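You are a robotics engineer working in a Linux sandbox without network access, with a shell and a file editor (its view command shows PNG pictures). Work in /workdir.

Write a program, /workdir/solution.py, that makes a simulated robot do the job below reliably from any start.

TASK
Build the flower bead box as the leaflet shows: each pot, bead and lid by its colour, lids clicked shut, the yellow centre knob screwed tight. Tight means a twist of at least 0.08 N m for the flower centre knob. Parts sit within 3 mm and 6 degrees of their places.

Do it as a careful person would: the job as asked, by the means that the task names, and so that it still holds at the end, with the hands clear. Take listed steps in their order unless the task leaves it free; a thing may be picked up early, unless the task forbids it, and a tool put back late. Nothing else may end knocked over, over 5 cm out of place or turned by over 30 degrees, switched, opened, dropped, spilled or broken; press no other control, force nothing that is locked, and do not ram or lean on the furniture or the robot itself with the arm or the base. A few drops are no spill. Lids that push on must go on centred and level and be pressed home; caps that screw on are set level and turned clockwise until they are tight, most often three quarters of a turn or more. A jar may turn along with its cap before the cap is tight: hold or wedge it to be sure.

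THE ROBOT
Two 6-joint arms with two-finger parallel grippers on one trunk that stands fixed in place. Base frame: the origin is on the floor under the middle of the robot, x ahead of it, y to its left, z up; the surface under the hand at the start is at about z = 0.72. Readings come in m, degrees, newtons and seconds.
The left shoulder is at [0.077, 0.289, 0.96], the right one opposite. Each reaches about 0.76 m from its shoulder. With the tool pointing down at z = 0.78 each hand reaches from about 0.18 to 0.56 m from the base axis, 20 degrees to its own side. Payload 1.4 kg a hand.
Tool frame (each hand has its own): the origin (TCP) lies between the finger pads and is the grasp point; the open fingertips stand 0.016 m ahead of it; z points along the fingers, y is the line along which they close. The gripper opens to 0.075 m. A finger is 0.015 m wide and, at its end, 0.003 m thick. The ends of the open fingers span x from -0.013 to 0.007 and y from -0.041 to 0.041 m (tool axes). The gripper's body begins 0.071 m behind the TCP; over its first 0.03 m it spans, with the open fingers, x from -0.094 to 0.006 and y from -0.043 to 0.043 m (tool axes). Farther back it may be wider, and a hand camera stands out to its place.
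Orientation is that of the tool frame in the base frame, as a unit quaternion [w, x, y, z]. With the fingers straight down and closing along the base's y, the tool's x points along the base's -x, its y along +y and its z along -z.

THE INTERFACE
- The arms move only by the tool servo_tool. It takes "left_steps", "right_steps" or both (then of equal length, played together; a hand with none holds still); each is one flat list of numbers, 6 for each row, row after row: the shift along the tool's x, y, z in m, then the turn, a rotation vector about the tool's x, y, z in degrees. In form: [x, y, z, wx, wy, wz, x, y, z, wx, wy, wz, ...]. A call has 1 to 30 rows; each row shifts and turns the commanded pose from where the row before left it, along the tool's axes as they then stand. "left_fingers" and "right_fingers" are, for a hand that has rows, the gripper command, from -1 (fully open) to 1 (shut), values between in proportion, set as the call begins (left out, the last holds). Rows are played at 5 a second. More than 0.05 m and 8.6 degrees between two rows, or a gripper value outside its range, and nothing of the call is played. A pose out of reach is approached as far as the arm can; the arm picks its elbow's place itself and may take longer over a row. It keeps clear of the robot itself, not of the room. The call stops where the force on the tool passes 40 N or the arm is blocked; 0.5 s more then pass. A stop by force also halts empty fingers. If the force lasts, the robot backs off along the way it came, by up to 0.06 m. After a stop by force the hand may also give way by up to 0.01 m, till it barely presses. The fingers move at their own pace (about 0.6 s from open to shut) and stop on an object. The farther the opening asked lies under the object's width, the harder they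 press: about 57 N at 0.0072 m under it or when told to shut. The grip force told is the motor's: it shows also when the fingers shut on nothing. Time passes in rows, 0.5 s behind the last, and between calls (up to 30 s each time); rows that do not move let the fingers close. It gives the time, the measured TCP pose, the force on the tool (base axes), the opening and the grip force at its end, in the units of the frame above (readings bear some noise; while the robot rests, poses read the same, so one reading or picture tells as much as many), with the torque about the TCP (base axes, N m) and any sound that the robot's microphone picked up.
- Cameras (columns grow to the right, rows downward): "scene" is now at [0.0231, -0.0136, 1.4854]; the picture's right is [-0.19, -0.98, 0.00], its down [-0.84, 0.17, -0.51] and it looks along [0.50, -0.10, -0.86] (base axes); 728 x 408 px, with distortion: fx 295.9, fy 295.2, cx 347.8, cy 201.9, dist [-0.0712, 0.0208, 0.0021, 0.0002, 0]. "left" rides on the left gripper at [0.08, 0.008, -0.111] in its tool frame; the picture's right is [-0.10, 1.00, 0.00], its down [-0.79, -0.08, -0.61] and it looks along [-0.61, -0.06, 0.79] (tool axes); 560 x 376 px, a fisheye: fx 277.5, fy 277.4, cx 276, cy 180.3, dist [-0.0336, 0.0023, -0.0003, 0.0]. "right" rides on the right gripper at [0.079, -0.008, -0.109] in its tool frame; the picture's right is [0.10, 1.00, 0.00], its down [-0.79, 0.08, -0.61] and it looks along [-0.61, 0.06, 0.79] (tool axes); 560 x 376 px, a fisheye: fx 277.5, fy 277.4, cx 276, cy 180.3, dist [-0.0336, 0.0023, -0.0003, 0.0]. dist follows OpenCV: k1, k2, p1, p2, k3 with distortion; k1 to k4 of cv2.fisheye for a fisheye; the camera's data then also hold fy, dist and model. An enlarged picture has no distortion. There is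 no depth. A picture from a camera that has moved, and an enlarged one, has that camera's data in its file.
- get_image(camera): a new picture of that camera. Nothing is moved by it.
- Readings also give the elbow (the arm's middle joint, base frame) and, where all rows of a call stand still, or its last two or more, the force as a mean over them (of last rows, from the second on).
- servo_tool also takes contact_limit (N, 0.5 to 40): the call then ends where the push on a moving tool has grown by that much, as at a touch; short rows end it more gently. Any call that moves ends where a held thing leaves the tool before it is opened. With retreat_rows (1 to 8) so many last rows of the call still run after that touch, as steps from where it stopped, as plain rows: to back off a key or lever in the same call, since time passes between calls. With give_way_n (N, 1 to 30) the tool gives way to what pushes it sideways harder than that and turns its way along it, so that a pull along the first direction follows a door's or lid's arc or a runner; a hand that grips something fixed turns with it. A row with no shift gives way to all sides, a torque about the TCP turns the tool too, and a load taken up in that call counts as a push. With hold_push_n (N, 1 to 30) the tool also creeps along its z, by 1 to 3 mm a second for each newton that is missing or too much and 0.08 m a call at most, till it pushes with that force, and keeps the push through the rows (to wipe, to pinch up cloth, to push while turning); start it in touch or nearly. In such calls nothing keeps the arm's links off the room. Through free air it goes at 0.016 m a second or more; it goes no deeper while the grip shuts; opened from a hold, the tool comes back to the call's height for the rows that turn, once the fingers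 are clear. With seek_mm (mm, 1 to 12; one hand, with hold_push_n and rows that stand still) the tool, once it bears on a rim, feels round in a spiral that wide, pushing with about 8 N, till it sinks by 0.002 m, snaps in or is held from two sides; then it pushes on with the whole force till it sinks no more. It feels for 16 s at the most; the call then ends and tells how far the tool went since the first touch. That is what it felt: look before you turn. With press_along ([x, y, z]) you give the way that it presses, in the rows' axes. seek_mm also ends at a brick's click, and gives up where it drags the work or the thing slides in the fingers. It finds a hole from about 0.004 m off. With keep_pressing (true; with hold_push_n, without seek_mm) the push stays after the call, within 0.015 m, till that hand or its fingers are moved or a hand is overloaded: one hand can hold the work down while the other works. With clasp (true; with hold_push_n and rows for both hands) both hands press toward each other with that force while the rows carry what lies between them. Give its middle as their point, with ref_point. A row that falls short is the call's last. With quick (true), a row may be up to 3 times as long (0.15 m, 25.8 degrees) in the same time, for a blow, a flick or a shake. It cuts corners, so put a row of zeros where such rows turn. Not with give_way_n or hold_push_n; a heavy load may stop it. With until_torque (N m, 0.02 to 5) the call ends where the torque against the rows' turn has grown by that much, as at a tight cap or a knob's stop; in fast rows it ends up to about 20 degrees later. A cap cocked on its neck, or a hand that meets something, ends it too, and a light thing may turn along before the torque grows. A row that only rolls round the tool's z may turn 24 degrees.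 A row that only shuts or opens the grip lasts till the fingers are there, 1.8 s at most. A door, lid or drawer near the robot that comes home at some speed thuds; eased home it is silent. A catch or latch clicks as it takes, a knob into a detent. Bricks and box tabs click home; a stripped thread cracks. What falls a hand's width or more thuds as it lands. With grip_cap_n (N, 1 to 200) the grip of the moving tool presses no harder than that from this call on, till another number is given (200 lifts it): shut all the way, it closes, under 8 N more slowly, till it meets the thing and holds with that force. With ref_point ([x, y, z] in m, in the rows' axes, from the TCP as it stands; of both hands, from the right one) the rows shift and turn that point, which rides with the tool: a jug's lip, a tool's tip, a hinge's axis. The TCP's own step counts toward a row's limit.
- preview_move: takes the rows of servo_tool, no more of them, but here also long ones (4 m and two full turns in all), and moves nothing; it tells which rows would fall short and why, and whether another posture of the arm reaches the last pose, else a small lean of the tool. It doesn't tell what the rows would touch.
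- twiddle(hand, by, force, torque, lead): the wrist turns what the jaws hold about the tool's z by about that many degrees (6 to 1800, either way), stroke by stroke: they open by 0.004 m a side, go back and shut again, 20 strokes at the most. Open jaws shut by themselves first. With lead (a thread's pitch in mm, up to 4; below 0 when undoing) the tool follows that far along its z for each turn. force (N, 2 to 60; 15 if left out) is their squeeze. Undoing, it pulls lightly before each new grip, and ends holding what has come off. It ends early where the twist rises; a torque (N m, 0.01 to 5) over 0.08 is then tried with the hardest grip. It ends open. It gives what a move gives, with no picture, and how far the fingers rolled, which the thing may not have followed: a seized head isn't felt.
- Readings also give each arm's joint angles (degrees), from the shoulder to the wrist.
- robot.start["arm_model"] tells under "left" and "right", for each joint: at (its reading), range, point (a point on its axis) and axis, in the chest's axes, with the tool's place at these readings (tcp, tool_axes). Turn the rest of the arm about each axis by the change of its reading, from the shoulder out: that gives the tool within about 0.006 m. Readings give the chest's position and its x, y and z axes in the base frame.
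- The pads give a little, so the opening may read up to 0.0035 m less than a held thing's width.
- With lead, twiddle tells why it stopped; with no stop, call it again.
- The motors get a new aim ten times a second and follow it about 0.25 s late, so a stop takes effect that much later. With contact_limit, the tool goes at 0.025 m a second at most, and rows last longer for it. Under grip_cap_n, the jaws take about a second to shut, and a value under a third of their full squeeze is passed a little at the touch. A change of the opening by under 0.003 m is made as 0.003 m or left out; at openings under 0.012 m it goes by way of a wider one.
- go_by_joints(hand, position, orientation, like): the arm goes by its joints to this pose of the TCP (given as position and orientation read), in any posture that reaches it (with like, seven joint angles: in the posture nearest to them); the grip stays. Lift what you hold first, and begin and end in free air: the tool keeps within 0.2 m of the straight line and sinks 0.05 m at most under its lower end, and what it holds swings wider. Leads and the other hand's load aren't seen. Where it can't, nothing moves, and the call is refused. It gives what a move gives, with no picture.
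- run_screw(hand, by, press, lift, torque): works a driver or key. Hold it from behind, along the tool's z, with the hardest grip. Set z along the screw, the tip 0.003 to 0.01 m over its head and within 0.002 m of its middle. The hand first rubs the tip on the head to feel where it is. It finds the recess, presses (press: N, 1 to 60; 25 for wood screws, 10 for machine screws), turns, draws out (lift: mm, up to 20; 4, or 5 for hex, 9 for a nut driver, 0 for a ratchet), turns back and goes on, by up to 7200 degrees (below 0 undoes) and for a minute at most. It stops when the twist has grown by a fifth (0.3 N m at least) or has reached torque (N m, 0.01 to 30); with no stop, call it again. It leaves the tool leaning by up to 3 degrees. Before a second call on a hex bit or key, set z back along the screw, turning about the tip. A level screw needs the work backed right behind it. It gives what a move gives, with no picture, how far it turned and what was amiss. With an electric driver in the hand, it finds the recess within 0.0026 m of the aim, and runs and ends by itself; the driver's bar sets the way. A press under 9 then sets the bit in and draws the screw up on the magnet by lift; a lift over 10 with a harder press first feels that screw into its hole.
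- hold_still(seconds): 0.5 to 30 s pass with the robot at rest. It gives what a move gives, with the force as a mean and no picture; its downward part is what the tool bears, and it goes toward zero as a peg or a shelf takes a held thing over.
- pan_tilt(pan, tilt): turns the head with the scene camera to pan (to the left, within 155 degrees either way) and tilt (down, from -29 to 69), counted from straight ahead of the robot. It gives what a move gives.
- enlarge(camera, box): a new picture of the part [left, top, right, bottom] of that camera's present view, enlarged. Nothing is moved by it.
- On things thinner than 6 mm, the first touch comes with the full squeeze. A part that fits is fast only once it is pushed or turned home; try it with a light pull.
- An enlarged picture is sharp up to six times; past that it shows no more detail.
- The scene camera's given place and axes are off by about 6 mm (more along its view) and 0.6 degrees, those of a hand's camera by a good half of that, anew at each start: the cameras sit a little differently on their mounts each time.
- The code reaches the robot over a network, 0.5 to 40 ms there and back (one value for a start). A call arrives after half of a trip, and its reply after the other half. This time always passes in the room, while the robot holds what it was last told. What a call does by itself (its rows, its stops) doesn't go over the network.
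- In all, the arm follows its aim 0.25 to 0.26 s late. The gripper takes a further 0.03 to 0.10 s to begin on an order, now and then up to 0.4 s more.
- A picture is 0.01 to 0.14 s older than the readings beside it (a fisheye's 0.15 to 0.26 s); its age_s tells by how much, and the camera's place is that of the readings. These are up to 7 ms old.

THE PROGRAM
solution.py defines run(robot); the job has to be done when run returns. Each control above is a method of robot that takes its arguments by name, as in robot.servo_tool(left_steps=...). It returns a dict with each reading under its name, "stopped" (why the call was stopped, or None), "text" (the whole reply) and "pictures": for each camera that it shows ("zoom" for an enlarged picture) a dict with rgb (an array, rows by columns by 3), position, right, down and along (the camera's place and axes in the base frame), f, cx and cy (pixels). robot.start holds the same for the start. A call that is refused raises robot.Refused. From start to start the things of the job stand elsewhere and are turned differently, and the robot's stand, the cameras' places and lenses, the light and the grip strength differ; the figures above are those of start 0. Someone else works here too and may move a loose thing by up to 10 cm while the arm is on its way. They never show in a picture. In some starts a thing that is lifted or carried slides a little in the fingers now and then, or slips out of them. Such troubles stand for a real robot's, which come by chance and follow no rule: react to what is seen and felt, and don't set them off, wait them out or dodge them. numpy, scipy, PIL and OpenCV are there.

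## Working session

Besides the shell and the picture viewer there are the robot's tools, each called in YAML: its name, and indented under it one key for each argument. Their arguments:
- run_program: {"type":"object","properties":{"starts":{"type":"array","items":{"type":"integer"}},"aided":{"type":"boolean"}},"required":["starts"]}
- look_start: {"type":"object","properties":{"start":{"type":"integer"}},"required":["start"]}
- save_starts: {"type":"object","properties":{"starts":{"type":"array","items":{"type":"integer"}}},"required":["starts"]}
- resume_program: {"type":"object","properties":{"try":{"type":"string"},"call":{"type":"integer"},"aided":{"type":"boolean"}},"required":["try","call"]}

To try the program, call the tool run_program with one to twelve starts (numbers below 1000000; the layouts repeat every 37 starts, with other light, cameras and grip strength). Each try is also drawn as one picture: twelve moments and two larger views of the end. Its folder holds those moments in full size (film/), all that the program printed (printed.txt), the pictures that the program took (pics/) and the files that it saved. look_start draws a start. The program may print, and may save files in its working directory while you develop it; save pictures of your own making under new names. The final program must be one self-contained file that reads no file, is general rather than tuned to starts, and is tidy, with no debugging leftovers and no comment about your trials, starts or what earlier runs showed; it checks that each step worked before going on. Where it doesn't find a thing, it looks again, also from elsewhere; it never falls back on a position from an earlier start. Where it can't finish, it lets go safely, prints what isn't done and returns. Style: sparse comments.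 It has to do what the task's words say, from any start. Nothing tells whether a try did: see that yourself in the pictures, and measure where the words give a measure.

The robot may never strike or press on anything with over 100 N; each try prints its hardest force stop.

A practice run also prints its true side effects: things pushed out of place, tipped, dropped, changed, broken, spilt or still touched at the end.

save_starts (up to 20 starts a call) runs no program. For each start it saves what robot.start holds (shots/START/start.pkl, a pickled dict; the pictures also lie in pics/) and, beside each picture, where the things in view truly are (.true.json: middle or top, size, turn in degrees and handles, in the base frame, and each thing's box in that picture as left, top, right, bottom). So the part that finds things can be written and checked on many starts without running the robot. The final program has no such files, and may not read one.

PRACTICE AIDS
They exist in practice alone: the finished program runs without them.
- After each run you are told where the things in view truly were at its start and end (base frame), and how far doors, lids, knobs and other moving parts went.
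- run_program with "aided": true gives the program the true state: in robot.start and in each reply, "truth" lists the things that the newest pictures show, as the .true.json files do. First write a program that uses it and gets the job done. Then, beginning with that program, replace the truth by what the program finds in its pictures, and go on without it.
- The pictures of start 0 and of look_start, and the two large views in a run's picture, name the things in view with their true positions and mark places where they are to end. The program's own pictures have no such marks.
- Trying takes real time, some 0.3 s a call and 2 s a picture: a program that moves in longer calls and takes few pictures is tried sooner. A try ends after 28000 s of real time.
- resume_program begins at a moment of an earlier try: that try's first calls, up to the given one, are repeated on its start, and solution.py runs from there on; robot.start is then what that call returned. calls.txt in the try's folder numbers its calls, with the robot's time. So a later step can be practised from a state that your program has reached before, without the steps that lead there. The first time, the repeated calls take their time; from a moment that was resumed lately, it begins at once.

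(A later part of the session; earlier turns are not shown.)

```bash
cd /workdir && ls && wc -l src/* && cat build.py dbg.py lg.sh && cat src/10_geom.py src/20_shapes.py
```

```text
build.py
cal.py
cal_008_start1.pkl
cal_008_start18.pkl
dbg.py
dev
drv1.py
drv2.py
geo.py
geo2.py
geo3.py
lg.sh
lib.py
m.png
m1.png
m2.png
m3.png
mont.py
pics
pl1.py
plot.py
rect.py
runs
shots
solution.py
src
start0
summ.py
summ2.py
t1.py
t2.py
t3.py
t4.py
t5.py
t6.py
t7.py
t8.py
t9.py
vw.py
  122 src/10_geom.py
  121 src/20_shapes.py
  201 src/30_picture.py
  288 src/40_arm.py
  162 src/50_scene.py
  146 src/60_plan.py
  246 src/70_job.py
  267 src/80_steps.py
 1553 total
import glob,sys
src='\n\n'.join(open(f).read() for f in sorted(glob.glob('/workdir/src/*.py')))
if len(sys.argv)>1 and sys.argv[1]=='final':
    src=''.join(l for l in src.splitlines(True) if not l.rstrip().endswith('#D'))
else:
    src+='\n\n'+open('/workdir/dbg.py').read()+(open(sys.argv[1]).read() if len(sys.argv)>1 else '')
open('/workdir/solution.py','w').write(src); compile(src,'s','exec'); print(len(src.splitlines()),'lines')
import pickle, time
np.set_printoptions(precision=4, suppress=True, linewidth=200)
KEEP = []; TAU = []
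CLOCK = [0.0]
def log(*a):
    print('%.0f' % CLOCK[0], *[round(float(x), 3) if isinstance(x, (float, np.floating)) else x for x in a], file=open('log.txt', 'a'))
def keep_picture(arm, data, picture):
    KEEP.append(1); picture.n = len(KEEP)
    d = {k: v for k, v in data.items() if k != 'rgb'}; d['png'] = cv2.imencode('.png', data['rgb'])[1]
    d.update(pose=picture.pose, white=picture.white, blockers=picture.blockers)
    if arm: d.update(tool=arm.pose, gap=arm.gap, q=arm.q, hand=arm.hand, truth=arm.reply.get('truth'))
    pickle.dump(d, open('p%03d.pkl' % picture.n, 'wb'))
def note_reply(arm):
    CLOCK[0] = arm.reply['time_s']
    if arm.aim is not None and not arm.reply['stopped']:
        near = arm.forward(arm.q + np.vstack([np.zeros(6), np.eye(6) * 0.01]))
        J = np.c_[origin(near[1:]) - origin(near[0]), np.radians(rotvec(near[1:] @ inv(near[0])))] / np.radians(0.01)
        w = np.r_[arm.reply[arm.hand + '_wrist_force'], arm.reply[arm.hand + '_moment']]
        TAU.append((arm.hand, CLOCK[0], arm.aim - arm.q, J @ w, w, arm.q)); pickle.dump(TAU[-1], open('tau.pkl', 'ab'))
    extra = [l for l in arm.reply['text'].split('\n') if not l.startswith(('left', 'right', 'time_s', 'chest', 'head', 'truth'))]
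    if extra: log('   REPLY', ' | '.join(extra)[:300])
def show(tag, picture, T, quality):
    log('  see', tag, 'p%d' % picture.n, 'q', quality, (origin(T) * 1e3).round(1), 'yaw', round(float(yaw_of(T)), 1), 'tilt', round(float(tilt_of(T)), 1))
    pickle.dump((tag, picture.n, T, quality), open('fits.pkl', 'ab'))
import traceback, os
class Counted:
    def __init__(s, robot): s.r = robot; s.n = 0; s.start = robot.start; s.Refused = robot.Refused
    def __getattr__(s, name):
        f = getattr(s.r, name)
        def g(**k):
            s.n += 1
            return f(**k)
        return g
def checkpoint(job, tag):
    skip = ('load', 'robot', 'parts', 'foot', 'knob', 'shape', 'lens', 'arms', 'table', 'plan')
    own = lambda o: {k: v for k, v in vars(o).items() if k not in skip}
    pickle.dump(dict(job=own(job), site=job.plan.site, loads=[a.load and (a.load.kind, a.load.colour) for a in job.arms], arms=[own(a) for a in job.arms], table=own(job.table), parts={k: own(p) for k, p in job.table.parts.items()},
                     lens=vars(job.table.lens), start=job.robot.start, n=job.robot.n, mark=next(Table.marks)), open('ck_%s.pkl' % tag, 'wb'))
    log('CHECKPOINT', tag, 'call', job.robot.n)
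def restore(robot, path):
    d = pickle.load(open(path, 'rb')); robot.start = d['start']; robot.n = d['n']; job = Job(robot); vars(job).update(d['job']); vars(job.table).update(d['table'])
    job.table.lens = Picture.__new__(Picture); vars(job.table.lens).update(d['lens']); Table.marks = itertools.count(d['mark'])
    for a, v in zip(job.arms, d['arms']): vars(a).update(v)
    for k, v in d['parts'].items(): vars(job.table.parts[k]).update(v)
    for a, k in zip(job.arms, d.get('loads', [None] * 2)): a.load = k and job.table.parts[k]
    job.plan.site = d.get('site')
    return job
#!/bin/bash
grep -v -E "settle|nudge|drift|learn|in hand|see " runs/$1*/log.txt | cut -c1-170
"""Builds the flower bead box: foot, five pots, five beads, five lids and the centre knob.

Lengths are in metres and angles in degrees. Poses are 4x4 matrices. The scene camera gives the
layout; the hand cameras calibrate the arms and guide every grasp and insertion.
"""
import itertools

import cv2
import numpy as np
from scipy.optimize import least_squares
from scipy.spatial import ConvexHull
from scipy.spatial.transform import Rotation

MM = 0.001
TABLE = 0.72
MAT = TABLE + 6 * MM
COLOURS = ("red", "purple", "blue", "teal", "orange")  # anticlockwise round the foot
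UP = np.array([0.0, 0.0, 1.0])


class Trouble(Exception):
    """A step did not go as planned."""


# ---------------------------------------------------------------- geometry

def unit(v):
    return v / (np.linalg.norm(v, axis=-1, keepdims=True) + 1e-12)


def wrap(angle):
    return (angle + 180) % 360 - 180


def shift(x=0.0, y=0.0, z=0.0):
    xyz = np.stack(np.broadcast_arrays(x, y, z), -1)
    T = np.tile(np.eye(4), xyz.shape[:-1] + (1, 1))
    T[..., :3, 3] = xyz
    return T


def turn(axis, angle):
    a = np.radians(angle)
    i, j = {"x": (1, 2), "y": (2, 0), "z": (0, 1)}[axis]
    T = np.tile(np.eye(4), np.shape(a) + (1, 1))
    T[..., i, i] = T[..., j, j] = np.cos(a)
    T[..., j, i] = np.sin(a)
    T[..., i, j] = -np.sin(a)
    return T


def spin(vector):
    T = np.eye(4)
    T[:3, :3] = cv2.Rodrigues(np.radians(np.asarray(vector, float)))[0]
    return T


def rotvec(T):
    return Rotation.from_matrix(T[..., :3, :3]).as_rotvec(degrees=True)


def inv(T):
    return np.linalg.inv(T)


def apply(T, points):
    return np.asarray(points) @ np.swapaxes(T[..., :3, :3], -1, -2) + (
        T[..., :3, 3] if T.ndim == 2 else T[..., None, :3, 3])


def origin(T):
    return T[..., :3, 3]


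def placed(T, position):
    T = T.copy()
    T[..., :3, 3] = position
    return T


def yaw_of(T):
    return np.degrees(np.arctan2(T[..., 1, 0], T[..., 0, 0]))


def tilt_of(T):
    return np.degrees(np.arccos(np.clip(T[..., 2, 2], -1, 1)))


def level(T):
    return shift(*origin(T)) @ turn("z", yaw_of(T))


def raised(T, height):
    return shift(z=height) @ T


def apart(a, b):
    return np.linalg.norm(np.asarray(a)[..., :2] - np.asarray(b)[..., :2], axis=-1)


def circle(radius, n=32):
    a = np.arange(n) * 2 * np.pi / n
    return np.c_[np.cos(a), np.sin(a)] * np.reshape(radius, (-1, 1))


def normals(outline):
    d = unit(np.roll(outline, -1, 0) - outline)
    return np.c_[d[:, 1], -d[:, 0]]


def grow(outline, by):
    n = normals(outline)
    m = np.roll(n, 1, 0)
    return outline + by * (n + m) / (1 + (n * m).sum(1))[:, None]


def lift(outline, *heights):
    return np.vstack([np.c_[outline, np.full(len(outline), z)] for z in heights])


def planes(points):
    return np.unique(ConvexHull(points).equations.round(7), axis=0)
# ---------------------------------------------------------------- shapes

def line(points, step, closed=False, outward=None):
    """Edge samples: place, direction, and the normal of a face that must be in view (or zero)."""
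    rows = []
    ends = np.roll(points, -1, 0) if closed else points[1:]
    for i, (a, b) in enumerate(zip(points, ends)):
        n = max(1, int(round(np.linalg.norm(b - a) / step)))
        face = np.zeros(3) if outward is None else outward[i]
        rows += [np.r_[a + (b - a) * (k + 0.5) / n, unit(b - a), face] for k in range(n)]
    return np.array(rows)


def ring(outline, z, side=0, step=2 * MM):
    """A level edge; side 1 where its wall faces the eye, -1 where it faces away, 0 all round."""
    return line(lift(outline, z), step, True, side * lift(normals(outline), 0))


def moved(E, T):
    return np.c_[apply(T, E[:, :3]), E[:, 3:6] @ T[:3, :3].T, E[:, 6:9] @ T[:3, :3].T]


class Shape:
    def __init__(self, edges, bodies=(), hides=None, skin=None):
        self.fixed, self.skin = np.vstack(edges), skin  # skin: points that show the part's colour
        self.bodies = [planes(b) for b in bodies]
        self.corners = np.vstack(bodies) if bodies else None
        self.solids = self.bodies if hides is None else [planes(b) for b in hides]

    def edges(self, eye):
        return self.fixed

    def solids_at(self, T):
        return [s @ inv(T) for s in self.solids]

    def distance(self, T, points):
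        local = apply(inv(T), points.reshape(-1, 3))
        near = np.min([(local @ b[:, :3].T + b[:, 3]).max(1) for b in self.bodies], 0)
        return near.reshape(points.shape[:-1])


class Bead(Shape):
    """A barrel: its outline moves with the eye. The origin is its middle."""

    def __init__(self, waist=9.63 * MM, flat=6.18 * MM, half=8.24 * MM, mouth=3.54 * MM):
        faces = [line(lift(circle(r, 24), z), 1, True, np.tile(UP * np.sign(z), (24, 1)))
                 for r in (flat, mouth) for z in (half, -half)]
        body = np.vstack([lift(circle(flat, 12), half, -half), lift(circle(waist, 12), half / 3, -half / 3)])
        super().__init__(faces, [body], [], lift(circle(4.5 * MM, 12), 0, half / 2))
        self.half = half
        self.radii = np.array([waist, waist, half / np.sqrt(1 - (flat / waist) ** 2)])

    def edges(self, eye):
        e = eye / self.radii
        u = unit(np.cross(e, [0.3, 0.9, 0.1]))
        basis = np.array([u, np.cross(unit(e), u)]) * np.sqrt(1 - 1 / (e @ e))
        rim = (circle(1, 48) @ basis + e / (e @ e)) * self.radii
        E = np.c_[rim, unit(np.roll(rim, -1, 0) - np.roll(rim, 1, 0)), np.zeros((48, 3))]
        return np.vstack([self.fixed, E[np.abs(rim[:, 2]) < 0.95 * self.half]])


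ARC = np.radians(np.arange(-6, 7) * 21)
PETAL = np.vstack([np.c_[np.cos(ARC), np.sin(ARC)] * 23, [[-35, 5], [-35, -5]]]) * MM
SEATS = {c: turn("z", 72 * i) @ shift(59 * MM, 0, 11 * MM) for i, c in enumerate(COLOURS)}


def make_pot(height=24 * MM, wall=3.08 * MM):
    edges = [ring(PETAL, height), ring(grow(PETAL, -wall), height), ring(PETAL, 1 * MM, 1)]
    return Shape(edges, [lift(PETAL, 0, height)], skin=lift(grow(PETAL, -2 * wall), height, height / 2))


def make_lid(top=7.5 * MM, under=6.4 * MM, gem=23 * MM, table=4.46 * MM):
    edges = [ring(PETAL, top, -1), ring(PETAL, under, 1), ring(circle(table, 8), gem, step=1 * MM)]
    stone = np.vstack([lift(circle(7.5 * MM, 8), top, 19 * MM), lift(circle(table, 8), gem)])
    return Shape(edges, [lift(PETAL, 0, top), stone], skin=lift(grow(PETAL, -4 * MM), top))


def make_knob(flange=27.8 * MM, thick=2.85 * MM, top=18 * MM, grip=15 * MM, wave=0.8 * MM):
    lobes = circle(grip + wave * np.cos(np.arange(80) * np.pi / 4), 80)
    edges = [ring(circle(flange), thick), ring(circle(flange), 0, 1), ring(lobes, top)]
    return Shape(edges, [lift(circle(flange, 16), 0, thick), lift(circle(grip + wave, 16), thick, top)],
                 [lift(circle(grip, 16), thick, top)], lift(circle(grip, 16), thick, top))


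def make_foot():
    lobe = np.vstack([ring(circle(33.1 * MM), 9 * MM, step=3 * MM), ring(circle(33.1 * MM), 2 * MM, 1, 3 * MM)])
    seat = np.vstack([ring(circle(11.9 * MM, 24), 11 * MM), lobe[lobe[:, 0] > -3 * MM],
                      ring(grow(PETAL, 3.4 * MM), 16.9 * MM, step=4 * MM),
                      ring(grow(PETAL, 1.85 * MM), 17.35 * MM, step=4 * MM)])
    spots = [T @ shift(z=-11 * MM) for T in SEATS.values()]
    edges = [moved(seat, T) for T in spots] + [ring(circle(12 * MM), 39.6 * MM), ring(circle(3 * MM, 16), 49.7 * MM)]
    post = [lift(circle(12 * MM, 16), 0, 39.6 * MM), lift(circle(4 * MM, 8), 39.6 * MM, 49.7 * MM)]
    return Shape(edges, post + [apply(T, lift(circle(33 * MM, 12), 0, 17 * MM)) for T in spots], post,
                 lift(circle(9 * MM, 12), 20 * MM, 30 * MM))


def make_fingertips(gap):
    lines = (((4, 0, 16), (-4, 0, 16), 1), ((-8, 0, 12), (-20, 0, -3), 2),
             ((7, 3.54, 12), (7, 6.38, -4), 1.4), ((7, 1.7, 16.1), (7, 2.7, 16.1), 0.25))
    return Shape([line((np.array([a, b]) * MM + [0, gap / 2, 0]) * [1, side, 1], step * MM)
                  for a, b, step in lines for side in (1, -1)])


def finger(gap, side):
    """Points on one finger, in the tool frame, from its tip to its base."""
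    points = []
    for s in (0, 3, 7, 12, 18, 26, 36, 48, 62, 77):
        for k in np.linspace(0, 1, 3 + s // 10):
            x = 7 - k * (11 + min(s, 4) + 0.8 * s)
            points += [(x, y, 16 - s) for y in (0, 3 + s * (0.2 + 0.22 * k * min(s / 40, 1)))]
    return (np.array(points) * MM + [0, gap / 2, 0]) * [1, side, 1]


def hand_points(gap):
    body = itertools.product((-94, -44, 6), (-48, 0, 48), (-71, -100))
    camera = itertools.product((62, 102), (-28, 28), (-98, -140))
    motor = lift(circle(38, 8) + [-44, 0], -130, -170, -210)
    return np.vstack([finger(gap, 1), finger(gap, -1), np.vstack([*body, *camera, motor]) * MM])


SHAPES = {"pot": make_pot(), "lid": make_lid(), "bead": Bead(), "knob": make_knob(), "foot": make_foot()}
```

```bash
cd /workdir && cat src/30_picture.py src/40_arm.py
```

```text
# ---------------------------------------------------------------- pictures

HUES = {  # hue from, hue to, least saturation
    "red": (347, 368, 0.5), "orange": (11, 35, 0.55), "yellow": (41, 58, 0.55), "teal": (166, 190, 0.45),
    "blue": (210, 234, 0.5), "purple": (241, 268, 0.28), "pink": (308, 343, 0.17), "mat": (150, 190, 0.2),
}


class Picture:
    def __init__(self, data, white=None):
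        self.rgb = np.ascontiguousarray(data["rgb"])
        u, _, v = np.linalg.svd(np.array([data["right"], data["down"], data["along"]]).T)
        self.pose = shift(*data["position"])
        self.pose[:3, :3] = u @ v
        self.f = np.array([data["f"], data.get("fy", data["f"])])
        self.centre = np.array([data["cx"], data["cy"]])
        self.size = np.array(self.rgb.shape[1::-1])
        self.model, self.k = data.get("model"), data.get("dist")
        self.smooth = cv2.GaussianBlur(self.rgb.astype(np.float32), (0, 0), 0.9)
        self.white = self.grey() if white is None else white
        self.blockers = []
        self.slopes = {}

    def grey(self):
        px = self.smooth.reshape(-1, 3)
        top = px.max(1)
        px = px[(top - px.min(1) < 0.22 * top) & (top < 250)]
        return np.median(px[px.mean(1) > 0.7 * np.percentile(px.mean(1), 90)], 0)

    @property
    def eye(self):
        return origin(self.pose)

    def pixel(self, X):
        k = self.k
        if self.model == "fisheye":
            r = np.hypot(X[..., 0], X[..., 1]) + 1e-12
            a = np.arctan2(r, X[..., 2])
            u = X[..., :2] * (a * np.polyval([k[3], k[2], k[1], k[0], 1], a * a) / r)[..., None]
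        else:
            u = X[..., :2] / np.maximum(X[..., 2:], 1e-3)
            if self.model == "radial":
                x, y = u[..., 0], u[..., 1]
                r2 = x * x + y * y
                g = np.polyval([k[4], k[1], k[0], 1], r2)
                u = np.stack([x * g + 2 * k[2] * x * y + k[3] * (r2 + 2 * x * x),
                              y * g + k[2] * (r2 + 2 * y * y) + 2 * k[3] * x * y], -1)
        return u * self.f + self.centre

    def project(self, points):
        return self.pixel((np.asarray(points, float) - self.eye) @ self.pose[:3, :3])

    def ground(self, uv, z):
        """Where the ray through a pixel meets the height z."""
        X = np.r_[(np.asarray(uv) - self.centre) / self.f, 1.0]
        for _ in range(40):
            X[:2] += (uv - self.pixel(X)) / self.f
        d = self.pose[:3, :3] @ X
        return self.eye + d * (z - self.eye[2]) / min(d[2], -1e-3)

    def scale(self, point):
        """Metres per pixel at a point."""
        return np.linalg.norm(point - self.eye) / self.f[0]

    def inside(self, uv, margin=4):
        return ((uv >= margin) & (uv < self.size - margin)).all(-1)

    def mask(self, colour):
        if not hasattr(self, "hsv"):
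            self.hsv = cv2.cvtColor((self.smooth / self.white).astype(np.float32), cv2.COLOR_RGB2HSV)
        low, high, saturation = HUES[colour]
        h, s, v = np.moveaxis(self.hsv, -1, 0)
        found = ((h - low) % 360 < high - low) & (s > saturation) & (v > 0.08)
        return cv2.morphologyEx(found.astype(np.uint8), cv2.MORPH_OPEN, np.ones((3, 3), np.uint8))

    def blobs(self, colour, z):
        """(place, area, cut by the picture's edge) for each patch of a colour, holes filled."""
        found = []
        for contour in cv2.findContours(self.mask(colour), cv2.RETR_EXTERNAL, cv2.CHAIN_APPROX_NONE)[0]:
            m = cv2.moments(contour)
            if m["m00"] > 12:
                p = self.ground(np.array([m["m10"], m["m01"]]) / m["m00"], z)
                area = (m["m00"] + len(contour) / 2) * self.scale(p) ** 2
                found.append((p, area, not self.inside(contour[:, 0], 2).all()))
        return found

    def sample(self, image, uv):
        flat = uv.reshape(len(uv), -1, 2).astype(np.float32)
        values = cv2.remap(image, flat[..., 0], flat[..., 1], cv2.INTER_LINEAR, borderMode=cv2.BORDER_REPLICATE)
        return values.reshape(*uv.shape[:-1], -1)

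    def share(self, colour, points):
        """The share of these points that shows the colour."""
        uv = self.project(points)
        uv = uv[self.inside(uv) & ~self.hidden(points)]
        return self.sample(self.mask(colour), uv).mean() if len(uv) else 0.0

    def hidden(self, points, more=()):
        out = np.zeros(len(points), bool)
        for solid in [*self.blockers, *more]:
            a = points @ solid[:, :3].T + solid[:, 3] + 0.2 * MM
            b = solid[:, :3] @ self.eye + solid[:, 3] + 0.2 * MM
            t = a / np.where(np.abs(a - b) < 1e-12, 1e-12, a - b)
            enter = np.where(a > 0, np.where(b > 0, 2, t), 0).max(1)
            out |= enter < np.where((a <= 0) & (b > 0), t, 1).min(1)
        return out

    def edges(self, shape, T):
        """The shape's edge samples that this picture can show."""
        eye = apply(inv(T), self.eye)
        E = shape.edges(eye)
        facing = (unit(eye - E[:, :3]) * E[:, 6:9]).sum(1)
        E = E[facing > -1e-9]
        P = apply(T, E[:, :3])
        return E[self.inside(self.project(P)) & ~self.hidden(P, shape.solids_at(T))]

    def trace(self, E, T):
        P = apply(T, E[:, :3])
        uv = self.project(P)
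        return uv, unit(self.project(P + 1e-4 * E[:, 3:6] @ T[:3, :3].T) - uv)

    def match(self, shape, poses, reach, cell=0.6 * MM):
        """Slides each pose across the picture; gives (score, pose), the best first."""
        step = max(1, int(round(cell / self.scale(origin(poses[0])))))
        if step not in self.slopes:
            small = cv2.resize(self.smooth, None, fx=1 / step, fy=1 / step, interpolation=cv2.INTER_AREA)
            small = cv2.GaussianBlur(small, (0, 0), 0.6) if step > 1 else small
            gx, gy = cv2.Sobel(small, -1, 1, 0) / 8, cv2.Sobel(small, -1, 0, 1) / 8
            g = np.stack([np.linalg.norm(gx * np.cos(a) + gy * np.sin(a), axis=2)
                          for a in np.arange(12) * np.pi / 12])
            g /= g + 5
            self.slopes[step] = g - 0.8 * g.mean(0)
        k = max(1, int(reach / self.scale(origin(poses[0])) / step))
        windows = np.lib.stride_tricks.sliding_window_view(
            np.pad(self.slopes[step], ((0, 0), (k, k + 1), (k, k + 1))), (2 * k + 1, 2 * k + 1), (1, 2))
        found = []
        for T in poses:
            E = self.edges(shape, T)
            if len(E) < 12:
                continue
            uv, along = self.trace(E, T)
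            way = np.round(np.arctan2(-along[:, 0], along[:, 1]) / np.pi * 12).astype(int) % 12
            i, j = np.round((uv + 0.5) / step - 0.5).astype(int).T
            score = windows[way, j, i].mean(0)
            v, u = np.unravel_index(score.argmax(), score.shape)
            depth = (origin(T) - self.eye) @ self.pose[:3, 2]
            move = self.pose[:3, :2] @ (np.array([u - k, v - k]) * step / self.f) * depth
            found.append((score.max(), shift(*move) @ T))
        return sorted(found, key=lambda item: -item[0])

    def fit(self, shape, T, reach=1.5 * MM, slack=(0.02, 0.02, 0.02, 10, 10, 10), about=None):
        """Pulls the shape's edges onto the picture's; gives the pose and the share of edges found."""
        about = T if about is None else about
        stiff = 1 / np.r_[slack[:3], np.radians(slack[3:])] ** 2
        first = max(reach / self.scale(origin(T)), 2)
        for sigma in np.geomspace(first, 1, int(np.log(first) / 0.45) + 2):
            E = self.edges(shape, T)
            if len(E) < 12:
                return T, 0.0
            uv, along = self.trace(E, T)
            across = np.c_[along[:, 1], -along[:, 0]]
            s = np.arange(-int(2.5 * sigma + 3), int(2.5 * sigma + 3) + 1)
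            grid = (uv[:, None, None] + s[:, None, None] * across[:, None, None]
                    + np.linspace(-2.5, 2.5, 5)[:, None] * along[:, None, None])
            profile = self.sample(self.smooth, grid).mean(2)
            g = np.linalg.norm(profile[:, 2:] - profile[:, :-2], axis=2) / 2
            a, b, c = g[:, :-2], g[:, 1:-1], g[:, 2:]
            strength = np.where((b >= a) & (b > c), b * b / (b * b + 6), 0)
            peaks = s[2:-2] + np.clip(0.5 * (a - c) / np.minimum(a - 2 * b + c, -1e-6), -1, 1)
            peaks += (uv * across).sum(1)[:, None]
            for _ in range(3):
                P = apply(T, E[:, :3])
                now = self.project(P)
                miss = peaks - (now * across).sum(1)[:, None]
                best = np.arange(len(E)), (strength * np.exp(-0.5 * (miss / sigma) ** 2)).argmax(1)
                miss = miss[best]
                weight = strength[best] / (1 + (1.5 * miss / sigma) ** 2) ** 2 / (2 * sigma) ** 2
                G = np.stack([((self.project(P + 1e-5 * d) - now) * across).sum(1) * 1e5 for d in np.eye(3)], 1)
                J = np.c_[G, np.cross(P - origin(T), G)]
                back = np.r_[origin(about) - origin(T), np.radians(rotvec(about @ inv(T)))]
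                d = np.linalg.solve((J.T * weight) @ J + np.diag(stiff), J.T @ (weight * miss) + stiff * back)
                T = placed(spin(np.degrees(d[3:])) @ T, origin(T) + d[:3])
        self.last = (E, now + miss[:, None] * across, across, weight)  #D
        return T, np.mean((np.abs(miss) < 1.5) & (strength[best] > 0.2))

    def locate(self, shape, T, reach=3 * MM, depth=0.01, yaws=(0,), tilt=0, slack=None, poses=None):
        """Searches round a pose: sideways by reach, along the view by the share depth."""
        size = np.ptp(shape.fixed[:, :3], axis=0).max()
        scales = 1 + np.linspace(-depth, depth, 1 + 2 * int(round(depth * size / (3 * MM) + 0.3 * (depth > 0))))
        tilts = [spin([a, b, 0]) for a, b in itertools.product({-tilt, 0, tilt}, repeat=2)]
        poses = [t @ T @ turn("z", a) for a in yaws for t in tilts] if poses is None else poses
        poses = [placed(P, self.eye + (origin(T) - self.eye) * s) for P in poses for s in scales]
        cell = np.clip(size / 100, 0.35 * MM, 1.1 * MM)
        slack = (0.02, 0.02, 0.02, 10, 10, 10) if slack is None else slack
        best = T, 0.0
        for _, guess in self.match(shape, poses, reach, cell)[:3] + [(0, T)]:
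            found = self.fit(shape, guess, 2 * cell, slack, placed(guess, origin(T)))
            best = max(best, found, key=lambda item: item[1])
            if best[1] > 0.9:
                break
        return best
# ---------------------------------------------------------------- one arm

JOINTS = [0, 1, 3, 4, 5, 6]
OPEN = 75 * MM
DOWN = turn("y", 180)
PLATE = (0.16, 0.88)  # the robot's own mounting plate: front edge and top
TIP = np.array([0, 0, 10 * MM])
STIFFNESS = np.array([80, 80, 80, 20, 9, 9])  # of the joints, in N m per radian


def tool(position, yaw, lean=0.0):
    """The tool pointing down, its camera on the near side at yaw 0; a lean points it ahead."""
    return shift(*position) @ turn("z", yaw) @ turn("y", -np.asarray(lean)) @ DOWN


class Arm:
    def __init__(self, robot, hand):
        self.robot, self.hand = robot, hand
        self.side = 1 if hand == "left" else -1
        model = robot.start["arm_model"][hand]
        at, limits, point, axis = (np.array(model[k])[JOINTS] for k in ("at", "range", "point", "axis"))
        chest = np.array(robot.start["chest position"])[2] * UP
        self.low, self.high = limits.T
        self.base = np.r_[point[0, :2], point[1, 2]] + chest
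        self.offset = apart(point[1], point[0])
        upper, fore = point[2] - point[1], point[3] - point[2]
        self.links = np.linalg.norm([upper, fore, np.cross(point[4] - point[3], axis[4])], axis=1)
        self.bend = at[2] - np.degrees(np.arccos(unit(upper) @ unit(fore)))
        self.reach = np.zeros(3)
        self.reach = apply(inv(self.forward(at)), np.array(model["tcp"]) + chest)
        self.aim = at
        self.error = np.zeros(12)  # joint zeros, base shift, camera tilt
        self.lens_shift = np.zeros(3)
        self.sightings = []
        self.stick = np.tile([0.45, 1.5, 1.0, 0.85, 0.85, 0.7], (2, 1))  # friction, in degrees of aim
        self.read(robot.start)
        self.lens = Picture(robot.start["pictures"][hand])
        self.lens_mount = inv(self.reading) @ self.lens.pose
        self.white = self.lens.white
        self.load = self.held = self.grip = self.stance = None  # the part in the fingers and how it is held

    # ---- kinematics

    def forward(self, q):
        q = np.moveaxis(np.asarray(q, float), -1, 0)
        (a, b, c), s = self.links, self.side
        return (shift(*self.base) @ turn("z", -s * q[0]) @ shift(self.offset) @ turn("y", q[1]) @ shift(z=a)
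                @ turn("y", q[2] - self.bend) @ shift(z=b) @ turn("y", q[3] + self.bend) @ shift(z=c)
                @ turn("x", s * (90 - q[4])) @ turn("z", -s * q[5]) @ shift(*self.reach))

    def backward(self, T):
        """Joint angles for tool poses; NaN where they are out of reach."""
        a, b, c = self.links
        wrist = origin(T @ shift(*-self.reach)) - self.base
        azimuth = np.degrees(np.arctan2(wrist[..., 1], wrist[..., 0]))
        R = turn("z", -azimuth) @ T
        pitch = np.arctan2(R[..., 0, 2], R[..., 2, 2]) % (2 * np.pi)
        r = np.hypot(wrist[..., 0], wrist[..., 1]) - self.offset - c * np.sin(pitch)
        z = wrist[..., 2] - c * np.cos(pitch)
        cosine = (r * r + z * z - a * a - b * b) / (2 * a * b)
        elbow = np.arccos(np.where(np.abs(cosine) < 1, cosine, np.nan))
        q2 = np.degrees(np.arctan2(r, z) - np.arctan2(b * np.sin(elbow), a + b * np.cos(elbow)))
        q3 = np.degrees(elbow) + self.bend
        q5 = 90 + self.side * np.degrees(np.arcsin(np.clip(R[..., 1, 2], -1, 1)))
        q6 = self.side * np.degrees(np.arctan2(-R[..., 1, 0], R[..., 1, 1]))
        return np.stack([-self.side * azimuth, q2, q3, np.degrees(pitch) - q2 - q3, q5, q6], -1)

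    def true(self, q, error=None):
        error = self.error if error is None else error
        return shift(*error[6:9] * MM) @ self.forward(q + error[:6])

    def joints(self, T):
        return self.backward(shift(*-self.error[6:9] * MM) @ T) - self.error[:6]

    def room(self, q):
        """Degrees to the nearest joint limit or to a straight elbow."""
        low = np.maximum(self.low, [-180, -180, self.bend + 12, -180, -180, -180])
        return np.nan_to_num(np.minimum(q - low, self.high - q).min(-1), nan=-90)

    @property
    def pose(self):
        return self.true(self.q)

    def read(self, reply):
        """Takes a reply in; the pose reading refines the coarser joint readings."""
        self.reply = reply
        self.gap = reply[self.hand + "_finger_gap"]
        w, x, y, z = reply[self.hand + "_orientation"]
        T = shift(*reply[self.hand + "_position"])
        T[:3, :3] = Rotation.from_quat([x, y, z, w]).as_matrix()
        q = np.array(reply[self.hand + "_joint angles"])[JOINTS]
        near = self.forward(q + np.vstack([np.zeros(6), np.eye(6) * 0.01]))
        e = np.c_[(origin(T) - origin(near)) / 6e-5, rotvec(T @ inv(near)) / 0.04]
        J = (e[0] - e[1:]).T / 0.01
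        self.q = q + np.linalg.solve(J.T @ J + np.eye(6) / 0.03 ** 2, J.T @ e[0])
        self.reading = placed(self.forward(self.q), origin(T))

    # ---- camera

    def lens_fix(self, error=None):
        error = self.error if error is None else error
        return shift(*TIP) @ spin(error[9:]) @ shift(*(self.lens_shift - TIP))

    def look(self, centre=None, radius=0.0):
        """A picture from the hand, enlarged round a point if one is given, in calibrated coordinates."""
        if centre is None:
            data = self.robot.get_image(camera=self.hand)["pictures"][self.hand]
        else:
            self.lens.pose = self.pose @ self.lens_fix() @ self.lens_mount
            uv = np.clip(self.lens.project(centre), 12, self.lens.size - 13)
            half = np.minimum(max(radius / self.lens.scale(centre), 45), np.minimum(uv, self.lens.size - 1 - uv))
            box = [int(v) for v in (*(uv - half), *(uv + half))]
            data = self.robot.enlarge(camera=self.hand, box=box)["pictures"]["zoom"]
        picture = Picture(data, self.white)
        log("    drift", ((picture.eye - origin(self.reading @ self.lens_mount)) * 1e3).round(2))  #D
        picture.pose = self.pose @ self.lens_fix() @ inv(self.reading) @ picture.pose
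        body = np.array(list(itertools.product((-94, 6), (-48, 48), (-64, -100)))) * MM
        near, far = (finger(self.gap, s) for s in (1, -1))
        picture.blockers = [planes(p) @ inv(self.pose) for p in (near, far, body)]
        keep_picture(self, data, picture)  #D
        return picture

    def find_fingertips(self):
        """Measures where the camera sits on the hand."""
        picture = self.look(apply(self.pose, TIP), 52 * MM)
        picture.blockers = []
        shape = make_fingertips(self.gap)
        T, quality = picture.locate(shape, self.pose, 14 * MM, 0.12, slack=(0.03, 0.03, 0.03, 0.2, 0.2, 0.2))
        log("fingertips", self.hand, quality, apply(inv(self.pose) @ T, TIP) - TIP)  #D
        if quality > 0.8:
            self.lens_shift -= apply(inv(self.pose) @ T, TIP) - TIP
        return quality > 0.8

    def learn(self, T, height, mark, surveyed, spread):
        """Calibrates on a thing seen standing level; gives its pose in the new calibration."""
        seen = inv(self.pose @ self.lens_fix()) @ T
        self.sightings.append((self.q, seen, height, mark, surveyed, spread))
        q, X, height, marks, surveyed, spread = (np.array(column) for column in zip(*self.sightings))
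        same = (marks[:, None] == marks) / spread ** 2
        same /= same.sum(1, keepdims=True)
        first = same.argmax(1)

        def misfit(error):
            P = self.true(q, error) @ self.lens_fix(error) @ X
            xy = origin(P)[:, :2]
            yaw = wrap(yaw_of(P) - yaw_of(P[first]))
            rows = np.c_[(xy - same @ xy) / (0.8 * MM), (origin(P)[:, 2] - height) / (0.8 * MM),
                         np.degrees(P[:, :2, 2]) / 0.2, (yaw - same @ yaw) / 0.25] / spread[:, None]
            anchor = np.nan_to_num(same @ xy - surveyed) / (3 * MM) * np.sqrt(same.diagonal())[:, None]
            return np.r_[rows.ravel(), anchor.ravel(), error / ([2] * 3 + [3] * 3 + [10, 10, 3] + [0.4] * 3)]

        result = least_squares(misfit, self.error, loss="soft_l1", f_scale=2, diff_step=None, max_nfev=20)
        self.error = result.x
        log("  learn", self.hand, len(q), self.error.round(1), "last", result.fun[6 * len(q) - 6:6 * len(q)].round(1))  #D
        return self.pose @ self.lens_fix() @ seen

    # ---- motion

    def rows(self, aims):
        rows = []
        for aim in aims:
            aim = np.clip(aim, self.low + 0.5, self.high - 0.5)
            step = inv(self.forward(self.aim)) @ self.forward(aim)
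            n = int(max(np.linalg.norm(origin(step)) / 0.045, np.linalg.norm(rotvec(step)) / 8)) + 1
            poses = self.forward(np.linspace(self.aim, aim, n + 1))
            steps = inv(poses[:-1]) @ poses[1:]
            rows += np.c_[origin(steps), rotvec(steps)].tolist()
            self.aim = aim
        return rows

    def play(self, aims, gap=None, **options):
        if self.aim is None:
            raise Trouble("the %s arm was stopped" % self.hand)
        rows = self.rows(aims)
        if gap is not None:
            options[self.hand + "_fingers"] = float(np.clip(1 - 2 * gap / OPEN, -1, 1))
        for i in range(0, len(rows), 30):
            self.read(self.robot.servo_tool(**{self.hand + "_steps": sum(rows[i:i + 30], [])}, **options))
            note_reply(self)  #D
            if self.reply["stopped"]:
                self.aim = None
                raise Trouble(self.reply["stopped"])

    def regain(self):
        """After a stop the robot's aim is unknown: rise a little and set it anew."""
        for _ in range(4):
            if self.aim is not None:
                return
            rise = self.reading[:3, :3].T @ UP * 0.012
            self.read(self.robot.servo_tool(**{self.hand + "_steps": [*rise.tolist(), 0.0, 0.0, 0.0] * 4}))
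            x, y, z, w = Rotation.from_matrix(self.reading[:3, :3]).as_quat()
            aim, T = self.backward(self.reading), self.reading
            try:
                self.read(self.robot.go_by_joints(hand=self.hand, position=origin(T).tolist(), orientation=[w, x, y, z],
                                                  like=list(self.reply[self.hand + "_joint angles"])))
            except self.robot.Refused:
                continue
            self.aim = None if self.reply["stopped"] else aim
        if self.aim is None:
            raise Trouble("the %s arm is stuck" % self.hand)

    def bearing(self, q, force):
        """What to add to the joints' aims so that the fingertips press straight down."""
        z = apply(self.true(np.asarray(q)[..., None, :] + np.vstack([np.zeros(6), np.eye(6) * 0.01])), [TIP])[..., 0, 2]
        return np.degrees(force * (z[..., :1] - z[..., 1:]) / np.radians(0.01) / STIFFNESS)

    def follow(self, path, pace, gap=None, push=0.0):
        """Runs along joint angles, leading each joint by its friction."""
        if not np.isfinite(path).all():
            raise Trouble("out of reach")
        steps = inv(self.forward(path[:-1])) @ self.forward(path[1:])
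        length = np.r_[0, np.cumsum(np.maximum(np.linalg.norm(origin(steps), axis=1),
                                               np.linalg.norm(rotvec(steps), axis=1) * 0.005) + 1e-9)]
        t = np.arange(int(length[-1] / pace) + (4 if length[-1] > 2 * pace else 2)) + 0.5
        at = np.r_[0, np.cumsum(np.minimum(np.minimum(t / 2.5, t[::-1] / 3.5), 1))]
        at *= length[-1] / at[-1]
        q = np.stack([np.interp(at, length, path[:, j]) for j in range(6)], 1)
        rate = np.diff(q, axis=0) / np.diff(at)[:, None] * min(length[-1], 0.03)
        lead = np.tanh(rate / 0.3) * 0.7 * np.where(rate > 0, self.stick[0], self.stick[1])
        q = q + self.bearing(q, push)
        self.play([*(q[1:] + lead), q[-1] + lead[-1], q[-1]], gap)

    def straight(self, start, goal, n=12):
        t = np.linspace(0, 1, n)[:, None]
        poses = self.true(start + t * (self.joints(goal) - start))
        return self.joints(placed(poses, origin(poses[0]) + t * (origin(goal) - origin(poses[0]))))

    def move(self, goal, pace=0.015, gap=None):
        self.follow(self.straight(self.q, goal), pace, gap)

    def plate_room(self, q, gap):
        """How far the hand is from the mounting plate, both as it is and as the robot reads it."""
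        points = np.concatenate([apply(T, hand_points(gap)) for T in (self.true(q), self.forward(q))], -2)
        return np.maximum(points[..., 0] - PLATE[0], points[..., 2] - PLATE[1]).min(-1)

    def travel(self, goal, floor, pace=0.035, gap=None):
        """Goes up to the height floor, across and down to the goal."""
        start, t = self.pose, np.linspace(0, 1, 30)[:, None]
        for height in floor + np.arange(0, 0.13, 0.02):
            a, b = (raised(T, max(height - T[2, 3], 0)) for T in (start, goal))
            across = self.joints(a) + t * (self.joints(b) - self.joints(a))
            poses = self.true(across)
            even = self.joints(raised(poses, a[2, 3] + t[:, 0] * (b[2, 3] - a[2, 3]) - poses[:, 2, 3]))
            across = np.where((self.room(even) > 0)[:, None], even, across)
            if np.isfinite(across).all() and self.plate_room(across, max(self.gap, gap or 0)).min() > -3 * MM:
                path = np.vstack([self.straight(self.q, a), across, self.straight(across[-1], goal)])
                return self.follow(path, pace, gap)
        raise Trouble("no clear way for the %s arm" % self.hand)

    def nudge(self, change):
        """A short pulse past each joint's friction; the friction is learnt from the result."""
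        before, moving = self.q, np.abs(change) > 0.035
        way = (change < 0).astype(int), np.arange(6)
        pulse = np.sign(change) * moving * (self.stick[way] + np.minimum(np.abs(change) * 1.3, np.abs(change) + 0.2))
        self.play([before + pulse, before + pulse, before + change * moving])
        got = (self.q - before) * np.sign(change)
        short = np.clip(0.6 * (np.abs(change) - got), -0.25, 0.2) + 0.04 * (got < 0.02)
        self.stick[way] = np.clip(self.stick[way] + moving * short, 0.1, 2.8)
        log("    nudge", change.round(2), (self.q - before).round(2))  #D

    def settle(self, goal, point=TIP, within=1.0 * MM, tilt=1.2, depth=None, tries=10):
        """Brings a point of the tool to its goal, if it can with the joints that move most evenly."""
        scale = np.array([within, within, depth or within, tilt, tilt, tilt])
        for _ in range(tries + 1):
            near = self.true(self.q + np.vstack([np.zeros(6), np.eye(6) * 0.01]))
            e = np.c_[apply(goal, point) - apply(near, [point])[:, 0], rotvec(goal @ inv(near))] / scale
            worst = max(np.hypot(*e[0, :2]), np.hypot(*e[0, 3:5]), abs(e[0, 2]), abs(e[0, 5]))
            log("    settle", (e[0] * scale * [1e3, 1e3, 1e3, 1, 1, 1]).round(1))  #D
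            if worst < 1 or _ == tries:
                return worst < 1
            weight = np.array([1, 1, 1, 0.15, 0.15, 0.5])
            J = (e[0] - e[1:]).T / 0.01
            for used in ([1, 3, 4, 5], [0, 1, 3, 4, 5], [1, 2, 3, 4, 5], [0, 1, 2, 3, 4, 5]):
                change = np.zeros(6)
                change[used] = np.linalg.lstsq(J[:, used] * weight[:, None], e[0] * weight, rcond=None)[0]
                if np.linalg.norm(e[0] - J @ change) < 0.75:
                    break
            self.nudge(change * min(1, 2.5 / np.abs(change).max()))

    def push(self, force):
        self.play([self.q + self.bearing(self.q, force)] * 3)

    def set_gap(self, gap):
        order = {self.hand + "_steps": [0.0] * 6, self.hand + "_fingers": float(np.clip(1 - 2 * gap / OPEN, -1, 1))}
        self.read(self.robot.servo_tool(**order))

    def shut(self, force):
        self.play([self.aim] * 2, 0.0, grip_cap_n=force)
```

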